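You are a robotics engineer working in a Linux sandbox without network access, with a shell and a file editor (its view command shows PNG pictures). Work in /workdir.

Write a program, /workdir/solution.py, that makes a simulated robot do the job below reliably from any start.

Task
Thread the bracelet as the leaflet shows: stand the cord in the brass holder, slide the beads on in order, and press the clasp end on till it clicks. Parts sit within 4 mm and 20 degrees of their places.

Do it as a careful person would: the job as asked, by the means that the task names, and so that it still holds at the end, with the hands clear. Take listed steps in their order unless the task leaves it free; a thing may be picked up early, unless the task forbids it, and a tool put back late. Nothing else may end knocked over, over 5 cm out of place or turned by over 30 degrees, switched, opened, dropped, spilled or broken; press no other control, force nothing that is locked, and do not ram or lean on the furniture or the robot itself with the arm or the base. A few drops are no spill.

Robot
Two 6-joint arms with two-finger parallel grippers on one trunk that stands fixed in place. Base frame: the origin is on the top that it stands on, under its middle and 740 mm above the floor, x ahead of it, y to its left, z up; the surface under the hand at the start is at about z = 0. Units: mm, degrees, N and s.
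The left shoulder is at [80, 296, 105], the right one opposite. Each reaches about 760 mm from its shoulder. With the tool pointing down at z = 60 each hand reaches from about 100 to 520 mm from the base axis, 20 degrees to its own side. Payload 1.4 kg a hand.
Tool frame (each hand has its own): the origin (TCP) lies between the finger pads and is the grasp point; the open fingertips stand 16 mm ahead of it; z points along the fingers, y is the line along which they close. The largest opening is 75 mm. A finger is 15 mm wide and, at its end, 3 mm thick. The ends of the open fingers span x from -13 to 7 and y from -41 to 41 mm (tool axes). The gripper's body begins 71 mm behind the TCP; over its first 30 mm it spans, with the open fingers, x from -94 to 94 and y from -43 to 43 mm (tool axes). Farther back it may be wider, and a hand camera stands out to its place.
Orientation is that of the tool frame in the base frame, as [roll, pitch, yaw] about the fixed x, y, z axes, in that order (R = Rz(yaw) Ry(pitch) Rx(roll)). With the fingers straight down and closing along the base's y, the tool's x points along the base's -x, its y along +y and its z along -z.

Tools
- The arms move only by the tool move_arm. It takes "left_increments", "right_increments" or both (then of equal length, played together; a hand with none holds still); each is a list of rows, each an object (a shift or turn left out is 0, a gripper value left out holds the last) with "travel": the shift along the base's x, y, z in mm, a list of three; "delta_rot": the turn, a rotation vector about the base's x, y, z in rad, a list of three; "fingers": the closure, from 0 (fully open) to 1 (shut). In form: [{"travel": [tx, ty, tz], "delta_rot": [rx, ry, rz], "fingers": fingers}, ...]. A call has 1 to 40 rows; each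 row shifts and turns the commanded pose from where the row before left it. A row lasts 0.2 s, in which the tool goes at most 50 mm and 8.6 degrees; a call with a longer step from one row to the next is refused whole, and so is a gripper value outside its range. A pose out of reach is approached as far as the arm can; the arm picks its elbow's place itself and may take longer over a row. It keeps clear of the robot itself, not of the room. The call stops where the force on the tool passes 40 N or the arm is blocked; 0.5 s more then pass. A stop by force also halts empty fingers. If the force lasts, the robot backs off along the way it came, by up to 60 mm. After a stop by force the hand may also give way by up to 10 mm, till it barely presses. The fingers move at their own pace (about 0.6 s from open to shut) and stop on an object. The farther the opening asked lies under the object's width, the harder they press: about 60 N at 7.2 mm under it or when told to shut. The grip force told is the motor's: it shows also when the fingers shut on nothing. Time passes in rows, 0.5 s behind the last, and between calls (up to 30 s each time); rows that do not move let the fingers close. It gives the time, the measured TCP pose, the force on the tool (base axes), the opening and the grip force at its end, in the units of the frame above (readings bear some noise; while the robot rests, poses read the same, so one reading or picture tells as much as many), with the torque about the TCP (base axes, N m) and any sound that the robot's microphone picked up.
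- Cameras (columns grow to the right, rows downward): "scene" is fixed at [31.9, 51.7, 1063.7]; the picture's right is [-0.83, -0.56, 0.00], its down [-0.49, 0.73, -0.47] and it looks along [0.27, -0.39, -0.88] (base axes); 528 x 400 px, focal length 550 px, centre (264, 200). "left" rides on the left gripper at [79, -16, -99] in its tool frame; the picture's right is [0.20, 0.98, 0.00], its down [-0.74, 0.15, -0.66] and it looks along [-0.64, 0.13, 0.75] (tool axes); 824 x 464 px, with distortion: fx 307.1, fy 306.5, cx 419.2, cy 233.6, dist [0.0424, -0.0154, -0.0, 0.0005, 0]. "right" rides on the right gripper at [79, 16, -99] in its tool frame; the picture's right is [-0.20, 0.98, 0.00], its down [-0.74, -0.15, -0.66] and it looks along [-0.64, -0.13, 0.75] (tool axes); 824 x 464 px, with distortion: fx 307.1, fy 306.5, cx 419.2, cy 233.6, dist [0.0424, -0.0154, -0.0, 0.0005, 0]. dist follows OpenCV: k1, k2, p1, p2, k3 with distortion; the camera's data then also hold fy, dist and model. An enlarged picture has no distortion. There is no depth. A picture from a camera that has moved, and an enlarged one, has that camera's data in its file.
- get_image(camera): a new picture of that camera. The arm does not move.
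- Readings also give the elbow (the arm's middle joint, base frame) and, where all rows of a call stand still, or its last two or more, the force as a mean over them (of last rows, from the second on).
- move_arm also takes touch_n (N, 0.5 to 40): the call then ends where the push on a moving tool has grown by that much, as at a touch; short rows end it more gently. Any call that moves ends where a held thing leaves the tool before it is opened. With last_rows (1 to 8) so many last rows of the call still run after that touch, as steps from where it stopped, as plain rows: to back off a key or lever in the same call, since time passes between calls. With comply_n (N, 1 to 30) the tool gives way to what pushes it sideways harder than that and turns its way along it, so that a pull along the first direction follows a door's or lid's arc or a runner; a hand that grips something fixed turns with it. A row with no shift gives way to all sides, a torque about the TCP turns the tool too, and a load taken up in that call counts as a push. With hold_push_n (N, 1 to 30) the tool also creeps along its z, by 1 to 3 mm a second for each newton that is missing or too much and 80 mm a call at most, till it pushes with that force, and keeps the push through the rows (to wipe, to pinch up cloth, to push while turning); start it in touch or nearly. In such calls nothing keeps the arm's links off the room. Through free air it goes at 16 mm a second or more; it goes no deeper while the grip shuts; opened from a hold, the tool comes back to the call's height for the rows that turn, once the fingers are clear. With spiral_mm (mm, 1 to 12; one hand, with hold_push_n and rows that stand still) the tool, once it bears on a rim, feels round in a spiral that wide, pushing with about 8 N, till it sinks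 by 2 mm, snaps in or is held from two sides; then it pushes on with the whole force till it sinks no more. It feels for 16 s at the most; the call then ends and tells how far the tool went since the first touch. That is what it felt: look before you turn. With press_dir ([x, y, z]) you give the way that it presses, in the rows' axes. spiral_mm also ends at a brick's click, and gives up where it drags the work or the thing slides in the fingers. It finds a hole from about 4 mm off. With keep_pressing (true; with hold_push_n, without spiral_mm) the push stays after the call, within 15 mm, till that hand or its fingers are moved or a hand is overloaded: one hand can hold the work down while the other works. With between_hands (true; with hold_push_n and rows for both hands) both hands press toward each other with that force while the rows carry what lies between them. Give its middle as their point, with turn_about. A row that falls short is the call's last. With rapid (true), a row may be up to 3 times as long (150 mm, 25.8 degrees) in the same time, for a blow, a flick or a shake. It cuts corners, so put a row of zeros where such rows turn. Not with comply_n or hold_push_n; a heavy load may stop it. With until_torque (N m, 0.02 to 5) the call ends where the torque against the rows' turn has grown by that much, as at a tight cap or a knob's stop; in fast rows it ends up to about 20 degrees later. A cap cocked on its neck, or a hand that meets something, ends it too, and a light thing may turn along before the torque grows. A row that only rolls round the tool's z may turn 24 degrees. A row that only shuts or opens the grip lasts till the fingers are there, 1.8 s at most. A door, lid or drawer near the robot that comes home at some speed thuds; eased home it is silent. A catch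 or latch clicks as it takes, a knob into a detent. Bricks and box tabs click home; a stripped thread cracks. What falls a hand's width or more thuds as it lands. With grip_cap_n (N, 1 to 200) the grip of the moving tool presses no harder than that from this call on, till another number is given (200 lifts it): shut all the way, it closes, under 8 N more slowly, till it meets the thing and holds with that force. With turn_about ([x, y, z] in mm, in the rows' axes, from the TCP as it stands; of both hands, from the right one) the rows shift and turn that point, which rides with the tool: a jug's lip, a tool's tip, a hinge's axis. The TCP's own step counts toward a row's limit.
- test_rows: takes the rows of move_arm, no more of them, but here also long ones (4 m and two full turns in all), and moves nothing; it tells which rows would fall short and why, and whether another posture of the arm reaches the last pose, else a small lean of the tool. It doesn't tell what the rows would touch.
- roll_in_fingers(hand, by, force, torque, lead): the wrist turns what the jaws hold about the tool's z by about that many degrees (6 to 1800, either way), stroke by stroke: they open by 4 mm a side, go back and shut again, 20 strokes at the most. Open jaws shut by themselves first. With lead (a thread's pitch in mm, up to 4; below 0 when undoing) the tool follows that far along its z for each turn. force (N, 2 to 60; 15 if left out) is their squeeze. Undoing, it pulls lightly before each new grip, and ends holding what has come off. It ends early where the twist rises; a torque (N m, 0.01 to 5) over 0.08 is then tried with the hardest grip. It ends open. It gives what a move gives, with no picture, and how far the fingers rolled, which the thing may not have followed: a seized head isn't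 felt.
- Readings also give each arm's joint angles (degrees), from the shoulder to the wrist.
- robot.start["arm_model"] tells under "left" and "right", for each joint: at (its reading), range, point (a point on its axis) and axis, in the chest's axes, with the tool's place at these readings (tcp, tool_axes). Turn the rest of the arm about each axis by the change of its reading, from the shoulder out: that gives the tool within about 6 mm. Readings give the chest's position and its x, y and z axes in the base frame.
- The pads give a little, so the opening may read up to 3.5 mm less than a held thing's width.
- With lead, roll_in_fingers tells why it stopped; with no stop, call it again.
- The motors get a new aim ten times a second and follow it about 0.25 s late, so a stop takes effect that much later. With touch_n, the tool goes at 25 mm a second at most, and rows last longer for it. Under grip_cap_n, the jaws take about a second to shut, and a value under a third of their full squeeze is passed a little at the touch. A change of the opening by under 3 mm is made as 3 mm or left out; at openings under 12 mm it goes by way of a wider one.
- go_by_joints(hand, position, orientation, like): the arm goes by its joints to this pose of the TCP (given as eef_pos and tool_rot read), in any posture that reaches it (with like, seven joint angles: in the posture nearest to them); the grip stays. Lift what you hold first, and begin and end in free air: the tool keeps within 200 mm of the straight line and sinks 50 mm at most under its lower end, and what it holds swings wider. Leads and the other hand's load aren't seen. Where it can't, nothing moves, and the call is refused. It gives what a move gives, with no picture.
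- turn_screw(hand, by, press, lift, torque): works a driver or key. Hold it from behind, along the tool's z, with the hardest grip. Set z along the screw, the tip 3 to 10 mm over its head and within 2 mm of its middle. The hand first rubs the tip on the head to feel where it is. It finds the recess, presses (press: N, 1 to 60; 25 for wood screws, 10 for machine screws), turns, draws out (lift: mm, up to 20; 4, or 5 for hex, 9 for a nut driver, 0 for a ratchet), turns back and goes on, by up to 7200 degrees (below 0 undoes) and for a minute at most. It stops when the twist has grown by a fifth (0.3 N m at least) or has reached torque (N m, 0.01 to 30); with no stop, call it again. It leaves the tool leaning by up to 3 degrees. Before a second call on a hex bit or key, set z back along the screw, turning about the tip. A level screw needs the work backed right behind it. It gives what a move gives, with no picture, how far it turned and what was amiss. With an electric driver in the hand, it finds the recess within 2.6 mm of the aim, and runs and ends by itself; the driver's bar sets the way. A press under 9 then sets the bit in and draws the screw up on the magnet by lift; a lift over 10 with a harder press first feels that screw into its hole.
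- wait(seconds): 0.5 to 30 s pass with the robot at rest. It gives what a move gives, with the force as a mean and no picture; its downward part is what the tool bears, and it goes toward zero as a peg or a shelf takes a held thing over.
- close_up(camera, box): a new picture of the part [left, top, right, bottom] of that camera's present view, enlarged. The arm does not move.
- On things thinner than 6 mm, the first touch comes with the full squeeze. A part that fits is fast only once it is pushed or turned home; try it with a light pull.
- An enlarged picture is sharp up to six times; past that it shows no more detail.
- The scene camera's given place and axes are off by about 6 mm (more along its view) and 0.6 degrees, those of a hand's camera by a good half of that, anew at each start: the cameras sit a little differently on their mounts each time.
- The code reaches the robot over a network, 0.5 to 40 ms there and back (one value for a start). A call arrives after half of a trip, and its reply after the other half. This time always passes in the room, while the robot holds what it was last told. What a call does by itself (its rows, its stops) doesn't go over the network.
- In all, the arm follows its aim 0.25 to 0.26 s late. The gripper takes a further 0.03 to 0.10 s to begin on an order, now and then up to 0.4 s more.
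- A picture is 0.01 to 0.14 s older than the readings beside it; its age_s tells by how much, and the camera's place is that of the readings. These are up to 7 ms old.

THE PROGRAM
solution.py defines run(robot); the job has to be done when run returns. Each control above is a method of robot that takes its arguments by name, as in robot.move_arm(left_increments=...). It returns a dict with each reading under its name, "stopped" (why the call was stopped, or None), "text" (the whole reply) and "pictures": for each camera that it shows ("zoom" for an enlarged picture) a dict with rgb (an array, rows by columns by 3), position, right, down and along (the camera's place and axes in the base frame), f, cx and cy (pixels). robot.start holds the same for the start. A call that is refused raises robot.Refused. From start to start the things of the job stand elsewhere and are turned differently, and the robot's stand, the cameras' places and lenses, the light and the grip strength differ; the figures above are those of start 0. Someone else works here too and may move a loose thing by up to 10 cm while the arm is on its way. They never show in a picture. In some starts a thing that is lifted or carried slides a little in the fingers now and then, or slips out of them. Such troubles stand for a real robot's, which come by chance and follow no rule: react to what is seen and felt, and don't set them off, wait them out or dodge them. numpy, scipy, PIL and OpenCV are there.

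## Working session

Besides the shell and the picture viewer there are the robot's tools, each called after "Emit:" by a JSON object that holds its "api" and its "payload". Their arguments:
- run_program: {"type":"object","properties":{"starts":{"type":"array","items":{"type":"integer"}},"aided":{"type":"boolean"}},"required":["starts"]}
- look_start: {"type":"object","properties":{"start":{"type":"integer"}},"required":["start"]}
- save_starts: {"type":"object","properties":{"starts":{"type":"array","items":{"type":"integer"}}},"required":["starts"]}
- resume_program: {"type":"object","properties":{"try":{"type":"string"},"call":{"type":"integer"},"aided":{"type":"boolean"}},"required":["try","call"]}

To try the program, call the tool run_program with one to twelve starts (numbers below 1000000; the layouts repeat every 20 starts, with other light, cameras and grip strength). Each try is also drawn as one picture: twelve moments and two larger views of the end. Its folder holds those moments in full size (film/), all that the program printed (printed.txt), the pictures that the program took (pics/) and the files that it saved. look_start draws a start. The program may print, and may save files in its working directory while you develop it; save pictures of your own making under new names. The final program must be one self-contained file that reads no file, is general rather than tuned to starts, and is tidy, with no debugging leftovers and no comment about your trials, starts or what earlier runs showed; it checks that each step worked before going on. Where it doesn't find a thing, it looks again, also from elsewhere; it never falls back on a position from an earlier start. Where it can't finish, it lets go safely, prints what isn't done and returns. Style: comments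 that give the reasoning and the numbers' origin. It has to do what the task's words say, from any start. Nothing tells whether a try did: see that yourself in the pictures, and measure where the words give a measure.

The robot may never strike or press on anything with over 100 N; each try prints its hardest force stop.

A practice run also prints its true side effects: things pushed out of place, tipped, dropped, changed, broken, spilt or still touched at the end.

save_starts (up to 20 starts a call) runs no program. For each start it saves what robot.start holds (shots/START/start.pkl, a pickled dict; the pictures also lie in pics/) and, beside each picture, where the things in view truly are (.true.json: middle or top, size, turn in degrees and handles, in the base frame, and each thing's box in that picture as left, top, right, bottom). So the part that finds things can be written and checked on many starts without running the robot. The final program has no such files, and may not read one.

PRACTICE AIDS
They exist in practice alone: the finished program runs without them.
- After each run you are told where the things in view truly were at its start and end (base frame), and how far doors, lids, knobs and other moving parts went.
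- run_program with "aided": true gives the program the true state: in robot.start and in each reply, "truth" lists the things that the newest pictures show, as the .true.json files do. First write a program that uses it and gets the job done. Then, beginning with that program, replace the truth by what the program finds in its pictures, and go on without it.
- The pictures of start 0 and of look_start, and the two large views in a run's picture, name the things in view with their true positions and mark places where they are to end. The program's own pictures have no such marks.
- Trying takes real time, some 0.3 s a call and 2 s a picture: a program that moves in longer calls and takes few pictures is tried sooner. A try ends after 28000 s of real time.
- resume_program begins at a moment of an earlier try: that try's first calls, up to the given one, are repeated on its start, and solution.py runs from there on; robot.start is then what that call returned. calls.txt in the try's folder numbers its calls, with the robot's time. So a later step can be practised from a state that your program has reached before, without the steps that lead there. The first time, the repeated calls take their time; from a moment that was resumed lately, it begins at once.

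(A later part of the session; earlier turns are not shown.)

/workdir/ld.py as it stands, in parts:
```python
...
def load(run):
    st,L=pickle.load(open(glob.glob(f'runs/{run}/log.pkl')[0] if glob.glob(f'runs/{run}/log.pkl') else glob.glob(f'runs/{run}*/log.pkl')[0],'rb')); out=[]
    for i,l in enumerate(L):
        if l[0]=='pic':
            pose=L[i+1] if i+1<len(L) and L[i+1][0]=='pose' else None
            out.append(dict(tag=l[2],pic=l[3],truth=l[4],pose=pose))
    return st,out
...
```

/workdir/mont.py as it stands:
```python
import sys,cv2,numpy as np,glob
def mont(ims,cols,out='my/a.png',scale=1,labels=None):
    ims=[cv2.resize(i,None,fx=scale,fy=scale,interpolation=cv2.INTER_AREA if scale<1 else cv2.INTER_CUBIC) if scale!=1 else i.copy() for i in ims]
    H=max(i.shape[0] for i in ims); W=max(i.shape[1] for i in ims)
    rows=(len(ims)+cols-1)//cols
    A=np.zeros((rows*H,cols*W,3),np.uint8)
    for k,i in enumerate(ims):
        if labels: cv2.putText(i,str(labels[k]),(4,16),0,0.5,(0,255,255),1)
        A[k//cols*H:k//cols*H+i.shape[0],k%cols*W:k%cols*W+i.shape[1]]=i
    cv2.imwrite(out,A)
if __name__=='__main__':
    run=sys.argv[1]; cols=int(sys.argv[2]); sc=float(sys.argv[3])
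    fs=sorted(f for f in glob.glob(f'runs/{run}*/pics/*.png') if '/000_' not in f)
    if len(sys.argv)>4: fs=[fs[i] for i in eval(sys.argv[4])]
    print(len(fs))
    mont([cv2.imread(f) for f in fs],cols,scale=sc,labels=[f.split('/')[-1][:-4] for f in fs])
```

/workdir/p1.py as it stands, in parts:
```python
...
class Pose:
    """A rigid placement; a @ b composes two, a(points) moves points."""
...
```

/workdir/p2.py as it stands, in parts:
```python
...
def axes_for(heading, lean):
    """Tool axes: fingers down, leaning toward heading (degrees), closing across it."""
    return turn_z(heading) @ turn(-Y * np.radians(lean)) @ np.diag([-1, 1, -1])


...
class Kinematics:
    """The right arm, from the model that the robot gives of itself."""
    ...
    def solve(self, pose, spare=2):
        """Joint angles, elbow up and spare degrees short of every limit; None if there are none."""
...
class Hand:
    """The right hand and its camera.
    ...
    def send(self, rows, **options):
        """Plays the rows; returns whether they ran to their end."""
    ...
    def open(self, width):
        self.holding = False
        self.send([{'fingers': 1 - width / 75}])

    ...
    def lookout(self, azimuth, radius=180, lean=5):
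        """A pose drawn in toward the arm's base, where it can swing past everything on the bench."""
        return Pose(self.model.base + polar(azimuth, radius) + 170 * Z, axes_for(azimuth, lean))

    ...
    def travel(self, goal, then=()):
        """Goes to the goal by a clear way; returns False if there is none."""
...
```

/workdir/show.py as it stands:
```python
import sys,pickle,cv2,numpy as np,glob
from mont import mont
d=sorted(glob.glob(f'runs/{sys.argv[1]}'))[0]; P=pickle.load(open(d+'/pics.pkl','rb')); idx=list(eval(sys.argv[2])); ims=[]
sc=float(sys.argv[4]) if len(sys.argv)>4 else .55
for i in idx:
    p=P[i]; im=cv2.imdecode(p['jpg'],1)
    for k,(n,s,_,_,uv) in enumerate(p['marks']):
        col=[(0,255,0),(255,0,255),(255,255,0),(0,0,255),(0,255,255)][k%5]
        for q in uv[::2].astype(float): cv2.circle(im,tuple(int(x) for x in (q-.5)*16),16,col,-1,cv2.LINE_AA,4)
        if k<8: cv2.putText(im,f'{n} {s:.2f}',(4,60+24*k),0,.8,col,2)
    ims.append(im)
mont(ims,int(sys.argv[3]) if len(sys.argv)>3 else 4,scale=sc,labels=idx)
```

```bash
cd /workdir; wc -l runs/013_start3/trace.txt; grep -v "^ *# [^b]" runs/013_start3/trace.txt | cut -c1-170 | awk '{$1=$1};1' | head -150; python show.py '013*' "range(8,26)" 5 .45
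```

```text
350 runs/013_start3/trace.txt
# brown bracelet cord [378.0, -75.0, 104.0] -85.0 0
survey()
.1 t0.8 n1 [0. 0. 0.] -> [397.1, -296.2, 118.4] F [-0.04, -0.01, -0.14] w 74.9
.3 t3.9 n13 [-157.1 -2.4 51.2] -> [242.3, -298.8, 169.2] F [1.9, -0.3, 1.4] w 74.9
travel(<[ 239.8 -298.5 170. ] y-180 t5.0>) = True
.7 t6.8 n11 [-35. 102.1 0.6] -> [205.7, -197.2, 171.0] F [0.7, -1.0, -0.5] w 74.9
travel(<[ 207.2 -196.9 170. ] y-145 t5.0>) = True
.11 t9.6 n11 [-84.2 66.1 -0.8] -> [121.7, -131.8, 170.7] F [1.5, 0.4, 0.8] w 74.9
travel(<[ 121.4 -131. 170. ] y-110 t5.0>) = True
fingertip_error((v1,v3,v5),(<[ 242.4 -299.1 169.3] y-180 t5.0>,<[ 206.1 -196.5 170.9] y-145 t5.0>,<[ 121.7 -130.3 170.9] y-110 t4.8>)) = [-4. -1.9 0.6]
scan([ 301.3 -397.6 0. ])
.14 t16.0 n1 [0. 0. 0.] -> [121.6, -131.8, 170.7] F [0.52, 0.01, 0.2] w 74.9
.16 t22.1 n28 [ 142.5 -250.5 -0.8] -> [259.9, -380.8, 167.3] F [0.5, 0.6, -0.8] w 74.9
travel(<[ 263.8 -382.5 170. ] y158 t6.6>) = True
~frame [ 0.8 -0.4 0. ] -0.6
level_on(v6,TRAY,<[ 301.3 -397.6 0. ] y-106 t0.0>,35) = <[ 299.8 -398.2 0. ] y-106 t0.0>
scan([235.6 -39.2 0. ])
.18 t26.2 n1 [0. 0. 0.] -> [259.9, -380.8, 167.3] F [0.06, 0.37, -0.56] w 74.9
.20 t31.6 n24 [-54.8 296.8 3.3] -> [208.2, -85.5, 174.0] F [-1.3, -1.1, -1.0] w 74.9
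travel(<[205.1 -84.5 170. ] y-124 t9.0>) = True
~frame [-0.7 0.2 0. ] -1.3
level_on(v7,TRAY,<[235.6 -39.2 0. ] y-96 t0.0>,35) = <[241.3 -44.2 0. ] y-96 t0.0>
stand_cord()
take_cord()
.22 t35.7 n1 [0. 0. 0.] -> [208.3, -85.4, 173.7] F [-0.57, -0.87, -0.76] w 45.0
.24 t38.2 n10 [ 77.4 7.4 -17.7] -> [283.8, -76.1, 154.0] F [-0.8, -1.0, -0.6] w 45.0
travel(<[285.5 -78. 154.7] y-172 t15.0>) = True
~frame [0.7 0.2 0. ] -0.5
level_on(v8,BLOCK,<[362. -66.9 -0. ] y-82 t0.0>,60,16) = <[379.4 -70.6 -0. ] y-82 t0.0>
.26 t39.6 n4 [ 62.8 0.6 -15.2] -> [347.7, -75.9, 137.2] F [-1.4, -0.6, -1.0] w 45.0
go(<[346.6 -75.1 138.5] y-172 t20.0>) = None
~frame [0.9 0.6 0. ] -0.2
level_on(v9,BLOCK,<[379.4 -70.6 -0. ] y-82 t0.0>,15,16) = <[378.8 -74.5 -0. ] y-82 t0.0>
.28 t40.8 n3 [28.7 0.9 7.4] -> [377.1, -73.9, 147.0] F [-0.7, -0.7, -1.0] w 45.0
.29 t41.7 n2 [-0.6 -0.9 -2.1] -> [377.5, -74.2, 146.2] F [0.1, 0.1, -0.3] w 45.0
.30 t42.6 n2 [-1.8 -0.5 -1.1] -> [374.8, -76.3, 140.5] F [0.1, 1.2, 0.5] w 45.0
.31 t43.6 n2 [1.3 1.2 3.5] -> [375.9, -74.2, 146.8] F [-1.8, -1.7, -1.9] w 45.0
.32 t44.5 n2 [ 0.4 -0.5 -1.5] -> [376.5, -74.6, 146.6] F [-0.1, -0.4, 0.5] w 45.0
.33 t45.4 n2 [ 0. 0. -2.9] -> [377.3, -74.3, 145.0] F [0.0, 0.1, 0.5] w 45.0
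.34 t46.3 n2 [-0.7 -0.4 0. ] -> [376.2, -74.7, 142.6] F [1.1, 0.5, 0.4] w 45.0
.35 t47.3 n2 [0.2 0. 1.8] -> [376.4, -75.2, 142.6] F [0.3, 0.2, -0.7] w 45.0
.36 t48.2 n2 [0. 0.3 3.9] -> [376.4, -75.4, 146.5] F [-0.5, -0.6, -1.4] w 45.0
.37 t49.1 n2 [ 0. 1. -1.3] -> [376.5, -75.3, 146.5] F [0.3, 0.5, 0.2] w 45.0
.38 t50.0 n2 [ 0. 0.8 -2.8] -> [375.8, -74.8, 143.6] F [0.9, -0.5, 1.3] w 45.0
go(<[376.5 -74.8 144.7] y-172 t15.0>) = None
~frame [ 1. -0.2 0. ] -0.5
level_on(v10,BLOCK,<[378.8 -74.5 -0. ] y-82 t0.0>,8,16) = <[379.4 -74.7 0. ] y-82 t0.0>
.40 t51.0 n2 [ 0.5 -0.4 -4.8] -> [376.9, -74.9, 137.0] F [0.4, 1.1, 0.3] w 45.0
.41 t51.9 n2 [-0.5 0. 2. ] -> [376.9, -75.6, 138.2] F [2.0, 0.7, 1.5] w 45.0
.42 t52.9 n2 [-0.9 0.4 0.6] -> [376.6, -75.3, 139.5] F [0.1, 0.1, -0.2] w 45.0
go(<[376.4 -75.1 138.5] y-172 t20.0>) = None
.43 t55.2 n2 [0. 0. 0.] -> [375.6, -75.5, 141.2] F [-0.22, -0.49, 0.05] w 8.8
# brown bracelet cord [378.0, -75.0, 104.0] -85.0 1
~frame [ 1.1 -0.1 0. ] -0.3
level_on(v11,BLOCK,<[379.4 -74.7 0. ] y-82 t0.0>,6) = <[378.5 -73.2 -0. ] y-82 t0.0>
= <[ 42.6 0.5 128.3] y-90 t19.7>
.45 t57.0 n6 [ 0. 0. 48.] -> [374.0, -75.1, 189.0] F [1.1, 0.4, 0.0] w 8.8
.46 t59.3 n9 [ 8. -110.1 0.5] -> [382.1, -186.0, 187.3] F [0.2, 1.5, 0.9] w 8.8
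go(<[ 382. -185.2 189.2] y-177 t19.7>) = None
# brown bracelet cord [384.0, -185.0, 151.0] -89.0 0
~frame [ 1.1 -0.2 0. ] 0.5
level_on(v12,HOLDER,<[ 385. -185.1 -0. ] y-87 t0.0>,50) = <[ 379. -201.6 -0. ] y-87 t0.0>
~ CORD 0.57 <[ 384.6 -186.5 52.9] y-87 t0.5> d [-0.3 -0.3 -0.2]
~ CORD 0.60 <[ 390.2 -186.9 52.4] y-88 t18.9> d [ 2.3 -0.8 -5.9]
~ CORD 0.69 <[ 386.2 -186.8 49.4] y-86 t1.5> d [ 1.6 -0.2 -3.3]
in_hand(v12,CORD,<[ 42.6 0.5 128.3] y-90 t19.7>,_,12) = <[ 42.9 0.2 128.4] y-90 t20.0>
.48 t60.7 n4 [ -6.4 -16. -18.9] -> [376.0, -200.9, 170.3] F [0.7, 1.1, 0.3] w 8.8
.49 t61.6 n2 [-0.5 -0.8 -1.5] -> [375.8, -200.7, 168.7] F [0.3, -0.1, -0.1] w 8.8
.50 t62.6 n2 [-0.2 -1.7 0. ] -> [376.2, -202.4, 168.5] F [0.1, -0.1, 0.3] w 8.8
.51 t63.5 n2 [-1.2 0.6 0.2] -> [375.4, -202.5, 168.5] F [1.1, 0.4, 0.7] w 8.8
.52 t64.4 n2 [0. 1.4 0.5] -> [375.3, -202.3, 168.5] F [0.0, 0.4, -0.1] w 8.8
.53 t65.3 n2 [0.2 1. 0.5] -> [375.0, -201.6, 169.1] F [-0.3, -1.0, -1.0] w 8.8
.54 t66.3 n2 [ 0.8 0. -0.2] -> [375.4, -201.5, 169.6] F [0.2, 0.3, -1.4] w 8.8
.55 t67.2 n2 [ 0. -0.2 -1.4] -> [375.9, -201.5, 169.6] F [0.3, -0.1, 0.1] w 8.8
.56 t68.1 n2 [-0.3 -0.3 -1.4] -> [375.6, -202.1, 167.7] F [1.4, 1.1, 1.9] w 8.8
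.57 t69.0 n2 [0. 0.3 0.9] -> [375.3, -201.3, 167.6] F [0.2, -0.3, -1.0] w 8.8
.58 t70.0 n2 [ 0.2 -0.3 2. ] -> [376.0, -201.8, 169.1] F [-0.9, -1.1, -1.0] w 8.8
go(<[ 375.5 -201.7 169.3] y-177 t20.0>) = None
# brown bracelet cord [378.0, -201.0, 132.0] -90.0 0
~frame [ 1.2 -0.1 0. ] 0.8
level_on(v13,HOLDER,<[ 379. -201.6 -0. ] y-87 t0.0>,8) = <[ 377.7 -200.9 -0. ] y-87 t0.0>
~ CORD 0.72 <[ 378.6 -201.4 34.6] y-87 t0.7> d [-0.1 -0.1 -0.1]
~ CORD 0.71 <[ 378.8 -201.4 34.1] y-87 t1.3> d [ 0.2 -0.1 -0.6]
~ CORD 0.59 <[ 382.3 -201.6 38.6] y-86 t19.1> d [ 0.6 -0.7 -1.3]
in_hand(v13,CORD,<[ 42.9 0.2 128.4] y-90 t20.0>,_,12) = <[ 43. 0.2 128.4] y-90 t20.4>
.60 t71.0 n2 [-2.6 0.7 -0.7] -> [374.7, -200.4, 169.5] F [0.5, -1.2, -0.2] w 8.8
.61 t71.9 n2 [-1.5 -0.5 -0.9] -> [372.3, -201.2, 169.1] F [1.0, 1.0, -0.3] w 8.8
.62 t72.8 n2 [ 0.7 0.2 -0.4] -> [372.4, -200.3, 168.3] F [-0.3, 0.2, -0.7] w 8.8
.63 t73.8 n2 [ 1.4 -0.5 0.2] -> [372.6, -200.7, 168.3] F [0.6, -0.6, -0.2] w 8.8
.64 t74.7 n2 [ 1.1 -0.2 0.5] -> [373.0, -200.7, 169.1] F [-0.6, -0.3, -1.2] w 8.8
.65 t75.6 n2 [ 0.2 -0.4 -0.4] -> [374.4, -200.9, 168.9] F [-0.7, -0.9, -1.1] w 8.8
.66 t76.5 n2 [-0.9 0. -0.2] -> [374.2, -200.5, 168.9] F [-0.5, 0.2, -0.2] w 8.8
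.67 t77.5 n2 [-1.7 -0.4 -0.5] -> [373.4, -201.2, 167.6] F [1.5, -0.4, 0.4] w 8.8
.68 t78.4 n2 [-0.1 0.2 0.8] -> [372.8, -201.3, 168.4] F [-0.2, -0.1, 0.0] w 8.8
.69 t79.3 n2 [0.3 0.6 0.2] -> [372.7, -201.1, 168.4] F [0.9, 0.6, 0.4] w 8.8
.70 t80.2 n2 [0.9 0.1 0.3] -> [372.7, -201.0, 168.5] F [0.2, 0.5, 0.0] w 8.8
go(<[ 373.2 -200.9 169.4] y-177 t20.4>) = None
# brown bracelet cord [375.0, -200.0, 132.0] -90.0 1
~frame [1.2 0. 0. ] 0.9
level_on(v14,HOLDER,<[ 377.7 -200.9 -0. ] y-87 t0.0>,6) = <[ 377.2 -200.4 -0. ] y-87 t0.0>
~ CORD 0.75 <[ 376.6 -200.4 34. ] y-87 t0.5> d [-0.1 -0. -0.1]
~ CORD 0.75 <[ 376.8 -200.5 33.5] y-87 t1.3> d [ 0.1 -0. -0.5]
~ CORD 0.62 <[ 373.5 -200.3 33.3] y-87 t9.5> d [-1.4 0.4 2.4]
in_hand(v14,CORD,<[ 43. 0.2 128.4] y-90 t20.4>,_,12) = <[ 43.1 0.1 128.5] y-90 t20.8>
.72 t81.3 n2 [-0.6 0.5 0. ] -> [372.9, -200.8, 168.6] F [0.5, -0.2, -0.1] w 8.8
.73 t82.2 n2 [-1.1 0.4 0. ] -> [371.5, -200.2, 169.3] F [1.4, -0.5, 0.4] w 8.8
.74 t83.1 n2 [ 0.3 -0.1 -0.6] -> [371.6, -200.0, 168.5] F [0.9, -0.6, 0.4] w 8.8
.75 t84.0 n2 [ 0.4 -0.6 0. ] -> [371.6, -200.5, 167.7] F [0.8, 1.1, 0.5] w 8.8
.76 t85.0 n2 [0.4 0.1 0.7] -> [371.5, -200.2, 167.7] F [0.2, -0.8, -0.4] w 8.8
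.77 t85.9 n2 [ 0.6 -0.1 1.4] -> [372.7, -199.6, 171.1] F [-1.5, -1.3, -3.2] w 8.8
.78 t86.8 n2 [-0.7 -1.3 -2.1] -> [373.1, -200.5, 170.7] F [1.1, 0.2, -0.4] w 8.8
.79 t87.7 n2 [-2.1 0.1 -3.7] -> [370.5, -201.1, 165.5] F [1.5, -0.2, 1.3] w 8.8
.80 t88.7 n2 [1.1 1.3 2.4] -> [371.0, -200.0, 166.7] F [-0.4, -0.1, -1.1] w 8.8
.81 t89.6 n2 [ 0.7 -0.3 1.5] -> [371.7, -200.5, 168.0] F [-0.4, -0.6, -1.2] w 8.8
.82 t90.5 n2 [0.1 0.1 0.4] -> [372.4, -200.5, 169.0] F [-1.2, -1.1, -0.7] w 8.8
go(<[ 371.8 -200.4 169.4] y-177 t20.8>) = None
# brown bracelet cord [375.0, -200.0, 133.0] -89.0 1
~frame [1.3 0. 0. ] 0.9
level_on(v15,HOLDER,<[ 377.2 -200.4 -0. ] y-87 t0.0>,6) = <[ 377.3 -200.5 0. ] y-87 t0.0>
~ CORD 0.72 <[ 377.5 -200. 34.7] y-87 t0.2> d [ 0.1 0. -0. ]
~ CORD 0.57 <[ 373.9 -199.8 32.8] y-88 t7.5> d [-1. 0.7 2.8]
~ CORD 0.72 <[ 377.7 -200. 34.3] y-86 t0.3> d [ 0.3 -0. -0.4]
in_hand(v15,CORD,<[ 43.1 0.1 128.5] y-90 t20.8>,_,12) = <[ 43.1 0.1 128.5] y-90 t20.8>
.84 t91.9 n4 [ 0. 0. -4.] -> [372.3, -199.6, 167.0] F [3.3, -0.1, 1.2] w 8.8
.85 t93.3 n4 [ 0. 0. -4.] -> [372.4, -199.8, 162.9] F [0.3, 0.6, 0.9] w 8.8
.86 t94.6 n4 [ 0. 0. -4.] -> [372.7, -200.4, 162.3] F [0.9, 0.7, 4.9] w 8.8
lower(20) = (6.90,5.10)
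.87 t95.5 n2 [ 0. 0. 24.] -> [371.6, -200.7, 180.2] F [-1.0, -0.6, -1.0] w 8.8
# brown bracelet cord [374.0, -200.0, 144.0] -89.0 1
~frame [ 1.2 -0.2 0. ] 1.0
level_on(v16,HOLDER,<[ 377.3 -200.5 0. ] y-87 t0.0>,50) = <[ 378.3 -200.8 -0. ] y-87 t0.0>
~ CORD 0.66 <[ 377.7 -200.5 45.8] y-87 t0.3> d [-0.1 -0. -0.1]
~ CORD 0.72 <[ 381. -200.7 49.6] y-85 t20.3> d [ 0.7 -0.7 -1. ]
~ CORD 0.69 <[ 378.7 -200.6 43.8] y-86 t0.5> d [ 1.1 -0.1 -1.8]
in_hand(v16,CORD,<[ 43.1 0.1 128.5] y-90 t20.8>,_,12) = <[ 43.2 0.1 128.6] y-90 t20.8>
.89 t96.7 n3 [ -0.2 0.2 -11.8] -> [373.4, -200.8, 172.3] F [0.0, 0.3, 0.3] w 8.8
.90 t97.7 n2 [-2. 0. -3.8] -> [370.8, -201.0, 165.3] F [0.2, -0.8, -0.4] w 8.8
.91 t98.6 n2 [0.5 0.2 2.6] -> [370.7, -200.6, 166.1] F [-0.9, -0.6, -1.2] w 8.8
.92 t99.5 n2 [1.2 0. 4. ] -> [372.3, -200.3, 172.1] F [-1.0, 0.1, -0.4] w 8.8
.93 t100.4 n2 [-0.7 -0.3 -2.9] -> [372.4, -199.9, 171.8] F [0.2, -0.3, 0.3] w 8.8
.94 t101.3 n2 [-1.7 -1.4 -4. ] -> [369.2, -201.8, 165.7] F [1.7, -0.5, 0.8] w 8.8
.95 t102.3 n2 [1.8 0.9 2.3] -> [369.8, -201.7, 166.7] F [-0.1, -0.7, -0.7] w 8.8
.96 t103.2 n2 [2.8 1.7 1.5] -> [374.2, -199.1, 169.4] F [-0.5, -0.5, -0.7] w 8.8
.97 t104.1 n2 [-2.2 -1.3 -0.7] -> [372.7, -200.5, 167.4] F [0.6, 0.3, 0.1] w 8.8
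.98 t105.0 n2 [-1. -0.2 0.9] -> [372.1, -200.6, 168.5] F [0.7, 0.2, 0.3] w 8.8
.99 t106.0 n2 [-0.5 0. 0. ] -> [371.6, -200.5, 168.4] F [-0.1, -0.4, -0.2] w 8.8
go(<[ 371.4 -200.7 169.5] y-177 t20.8>) = None
# brown bracelet cord [374.0, -200.0, 132.0] -90.0 1
~frame [1.3 0.1 0. ] 0.9
level_on(v17,HOLDER,<[ 378.3 -200.8 -0. ] y-87 t0.0>,8) = <[ 377.1 -200. 0. ] y-87 t0.0>
```

View /workdir/my/a.png

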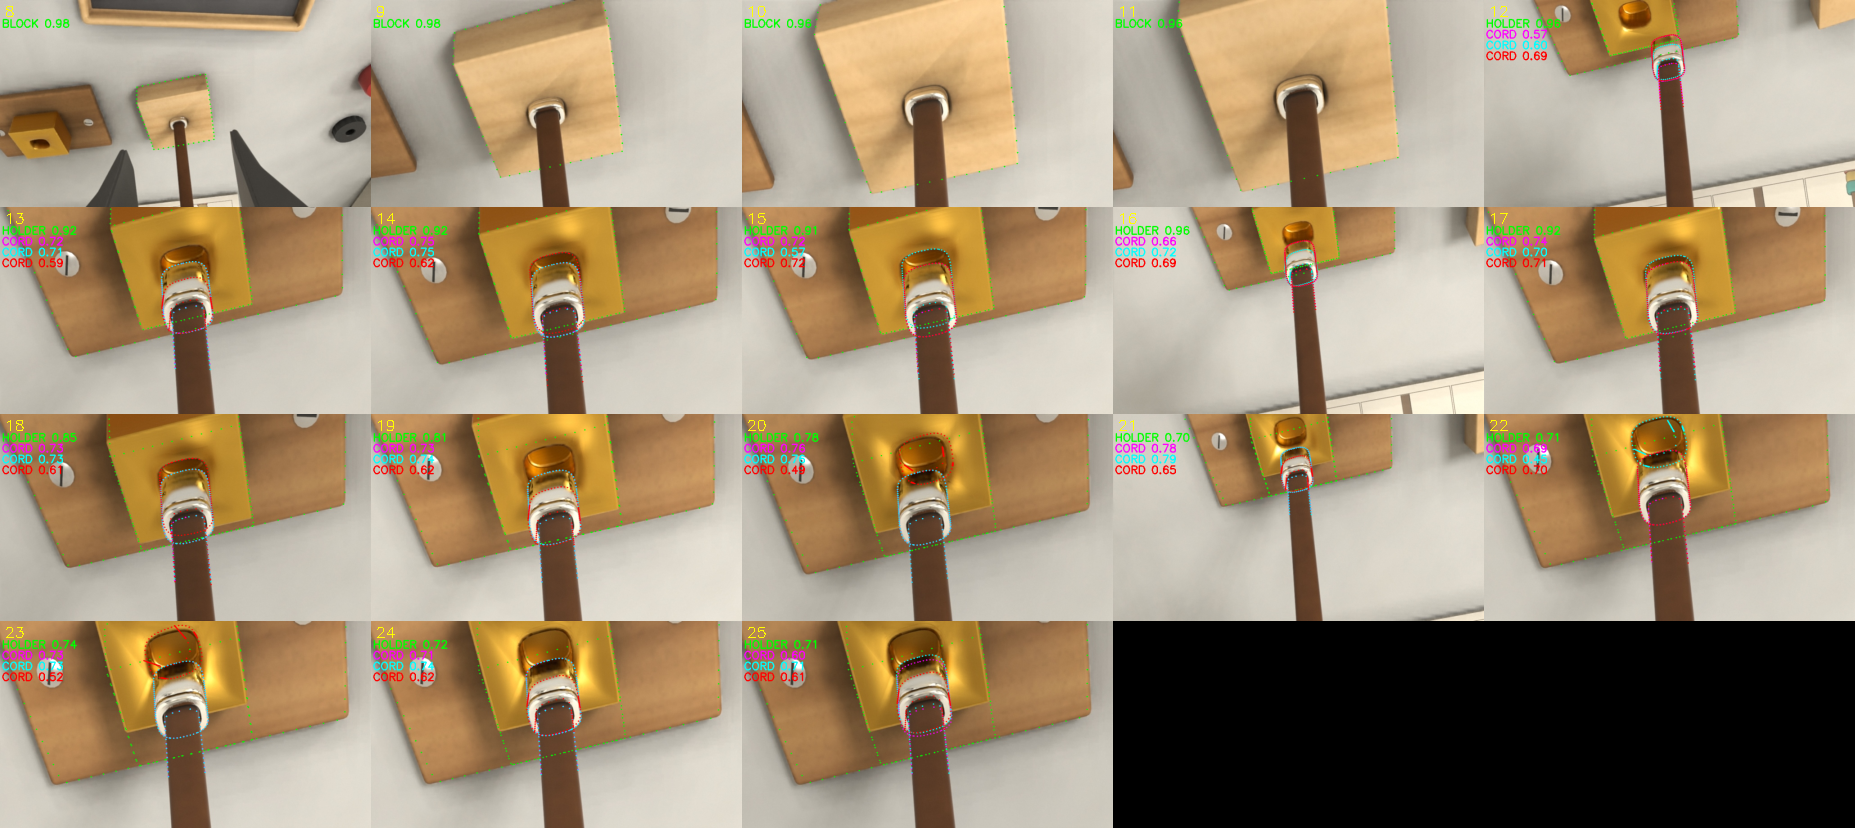

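```bash
cd /workdir; cat > exp.py <<'E'

import pickle
def run(robot):
    h=Hand(robot); h.travel(h.lookout(0)); h.travel(Pose((260,-230,225),axes_for(0,28)))
    L=[]; cmd=[np.zeros(3)]
    def step(tag,d,n=1,rest=1):
        d=np.array(d,float); h.send([{'travel':(d/n).tolist()}]*n+[{}]*rest); cmd[0]=cmd[0]+d; L.append((tag,cmd[0].copy(),h.read.p,h.read.R,h.joints))
    for i in range(4): step('rest',[0,0,0])
    for k in range(3):
        e=np.eye(3)[k]
        for i in range(10): step(f'+{k}',.5*e)
        for i in range(16): step(f'-{k}',-.5*e)
        for i in range(6): step(f'+{k}',.5*e)
    for i in range(6): step('up',[0,0,10]); step('down',[0,0,-10])
    for i in range(6): step('up',[0,0,10]); step('downslow',[0,0,-10],8)
    for i in range(6): step('away',[-6,-5,6]); step('diag',[6,5,-6],6)
    for i in range(8): step('z-2',[0,0,-2])
    for i in range(6):
        step('away',[4*(-1)**i,4*(-1)**(i//2),0])
        rows=[];at=np.zeros(3)
        for a in (3,-2.4,1.9,-1.4,1,-.6,0):
            p=a*np.array([.6,1,.8]); rows.append({'travel':(p-at).tolist()}); at=p
        h.send(rows+[{}]); L.append(('dither',cmd[0].copy(),h.read.p,h.read.R,h.joints))
    pickle.dump((robot.start,L),open('log.pkl','wb'))
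E
cat p1.py p1b.py p1c.py p2.py exp.py > solution.py
```

```text
(no output)
```

Emit:
{"api": "run_program", "payload": {"starts": [3,5], "aided": true}}

```text
start 3: the program ran to its end; ended at 171 s after 160 calls; force stops 0; side effects: none; picture: runs/014_start3/film.png
truly, at the start (base frame, mm): silver ribbed spacer middle [271.0, -5.0, 9.0], turned -90.0 degrees; teal ceramic bead middle [266.0, -435.0, 11.0], turned -120.0 degrees; gold barrel bead middle [226.0, 2.0, 10.0], turned -119.0 degrees; red ceramic bead middle [310.0, -450.0, 11.0], turned -91.0 degrees; crystal barrel middle [212.0, -85.0, 14.0], turned -86.0 degrees; red ceramic bead middle [295.0, -352.0, 11.0], turned -112.0 degrees; gold barrel bead middle [257.0, -92.0, 10.0], turned -98.0 degrees; teal ceramic bead middle [324.0, -408.0, 11.0], turned -128.0 degrees; silver ribbed spacer middle [219.0, -41.0, 9.0], turned -82.0 degrees; brown bracelet cord middle [378.0, -75.0, 104.0], turned -85.0 degrees; silver clasp end middle [338.0, -367.0, 12.0], turned -109.0 degrees; oak spacer tube middle [425.0, 175.0, 60.0], turned -90.0 degrees; spring comb middle [367.0, 175.0, 60.0], turned -90.0 degrees; plain loom side middle [432.0, 380.0, 6.0], turned -90.0 degrees; bolted loom side middle [317.0, 380.0, 61.0], turned -90.0 degrees; oak parts rack middle [367.0, 175.0, 18.0], turned -90.0 degrees
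truly, at the end (base frame, mm): silver ribbed spacer middle [271.0, -5.0, 9.0], turned -90.0 degrees; teal ceramic bead middle [266.0, -435.0, 11.0], turned -120.0 degrees; gold barrel bead middle [226.0, 2.0, 10.0], turned -119.0 degrees; red ceramic bead middle [310.0, -450.0, 11.0], turned -91.0 degrees; crystal barrel middle [212.0, -85.0, 14.0], turned -86.0 degrees; red ceramic bead middle [295.0, -352.0, 11.0], turned -112.0 degrees; gold barrel bead middle [257.0, -92.0, 10.0], turned -98.0 degrees; teal ceramic bead middle [324.0, -408.0, 11.0], turned -128.0 degrees; silver ribbed spacer middle [219.0, -41.0, 9.0], turned -82.0 degrees; brown bracelet cord middle [378.0, -75.0, 104.0], turned -85.0 degrees; silver clasp end middle [338.0, -367.0, 12.0], turned -109.0 degrees; oak spacer tube middle [425.0, 175.0, 60.0], turned -90.0 degrees; spring comb middle [367.0, 175.0, 60.0], turned -90.0 degrees; plain loom side middle [432.0, 380.0, 6.0], turned -90.0 degrees; bolted loom side middle [317.0, 380.0, 61.0], turned -90.0 degrees; oak parts rack middle [367.0, 175.0, 18.0], turned -90.0 degrees

start 5: the program ran to its end; ended at 169 s after 160 calls; force stops 0; side effects: none; picture: runs/014_start5/film.png
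truly, at the start (base frame, mm): silver ribbed spacer middle [270.0, -9.0, 9.0], turned -96.0 degrees; teal ceramic bead middle [218.0, -345.0, 11.0], turned -69.0 degrees; gold barrel bead middle [225.0, 2.0, 10.0], turned -125.0 degrees; red ceramic bead middle [257.0, -321.0, 11.0], turned -40.0 degrees; crystal barrel middle [203.0, -83.0, 14.0], turned -92.0 degrees; red ceramic bead middle [172.0, -270.0, 11.0], turned -61.0 degrees; gold barrel bead middle [248.0, -95.0, 10.0], turned -104.0 degrees; teal ceramic bead middle [234.0, -283.0, 11.0], turned -77.0 degrees; silver ribbed spacer middle [214.0, -40.0, 9.0], turned -88.0 degrees; brown bracelet cord middle [473.0, -137.0, 104.0], turned -107.0 degrees; silver clasp end middle [211.0, -246.0, 12.0], turned -58.0 degrees; oak spacer tube middle [425.0, 175.0, 60.0], turned -90.0 degrees; spring comb middle [367.0, 175.0, 60.0], turned -90.0 degrees; plain loom side middle [432.0, 380.0, 6.0], turned -90.0 degrees; bolted loom side middle [317.0, 380.0, 61.0], turned -90.0 degrees; warp roller middle [309.0, 175.0, 72.0], turned -90.0 degrees
truly, at the end (base frame, mm): silver ribbed spacer middle [270.0, -9.0, 9.0], turned -96.0 degrees; teal ceramic bead middle [218.0, -345.0, 11.0], turned -69.0 degrees; gold barrel bead middle [225.0, 2.0, 10.0], turned -125.0 degrees; red ceramic bead middle [257.0, -321.0, 11.0], turned -40.0 degrees; crystal barrel middle [203.0, -83.0, 14.0], turned -92.0 degrees; red ceramic bead middle [172.0, -270.0, 11.0], turned -61.0 degrees; gold barrel bead middle [248.0, -95.0, 10.0], turned -104.0 degrees; teal ceramic bead middle [234.0, -283.0, 11.0], turned -77.0 degrees; silver ribbed spacer middle [214.0, -40.0, 9.0], turned -88.0 degrees; brown bracelet cord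 middle [473.0, -137.0, 104.0], turned -107.0 degrees; silver clasp end middle [211.0, -246.0, 12.0], turned -58.0 degrees; oak spacer tube middle [425.0, 175.0, 60.0], turned -90.0 degrees; spring comb middle [367.0, 175.0, 60.0], turned -90.0 degrees; plain loom side middle [432.0, 380.0, 6.0], turned -90.0 degrees; bolted loom side middle [317.0, 380.0, 61.0], turned -90.0 degrees; warp roller middle [309.0, 175.0, 72.0], turned -90.0 degrees
```

```bash
cd /workdir; cat > t17.py <<'E'
import pickle,glob
exec(open('p1.py').read()+open('p2.py').read())
np.set_printoptions(precision=2,suppress=True,linewidth=200)
W,H=1800,1000; im=np.full((H,W,3),255,'u1')
for r,f in enumerate(sorted(glob.glob('runs/014*/log.pkl'))):
    st,L=pickle.load(open(f,'rb')); K=Kinematics(st)
    p0=np.mean([l[2]-l[1] for l in L],0); R0=Rotation.from_matrix([l[3] for l in L]).mean().as_matrix()
    Q=np.array([K.solve(Pose(l[2],l[3])) for l in L]); C=np.array([K.solve(Pose(p0+l[1],R0)) for l in L])
    E=np.array([l[2]-l[1]-p0 for l in L])
    for k in range(9):
        y0=int(r*500+30+k*53); e=E[:,k]*8 if k<3 else (Q-C)[:,k-3]*50
        cv2.line(im,(0,y0),(W,y0),(200,200,200),1); cv2.putText(im,'x y z J1 J2 J3 J4 J5 J6'.split()[k],(0,y0),0,.5,(0,0,0))
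        pts=np.c_[30+np.arange(len(L))*11,y0-e].astype('i4'); cv2.polylines(im,[pts],False,(255,0,0) if k<3 else (0,0,200),1)
        for p in pts: cv2.circle(im,tuple(map(int,p)),2,(0,0,0),-1)
    for i,l in enumerate(L):
        if i==0 or l[0] not in(L[i-1][0],L[i-2][0]): cv2.putText(im,l[0],(30+i*11,r*500+12+(i%2)*10),0,.4,(0,100,0)); cv2.line(im,(25+i*11,r*500),(25+i*11,r*500+490),(220,220,220),1)
    for tag in('down','downslow','diag','z-2','dither'):
        e=E[[l[0]==tag for l in L]]; print(tag,e.mean(0),e.std(0))
cv2.imwrite('my/a.png',im)
E
python t17.py
```

```text
down [ 0.43 -0.15 -0.68] [0.64 0.47 0.92]
downslow [-0.12  0.47  1.72] [0.34 0.37 0.8 ]
diag [-0.34 -0.73  3.74] [0.51 0.68 0.31]
z-2 [-0.36 -0.89  3.18] [0.32 0.38 0.59]
dither [ 0.14 -0.7   1.82] [0.42 0.44 0.49]
down [0.19 0.38 0.22] [0.19 0.32 0.31]
downslow [0.44 0.45 1.52] [0.29 0.15 0.83]
diag [-0.65 -0.93  3.49] [0.35 0.5  0.26]
z-2 [-0.01 -1.07  2.58] [0.41 0.17 0.35]
dither [ 0.27 -0.83  1.87] [0.2  0.3  0.19]
```

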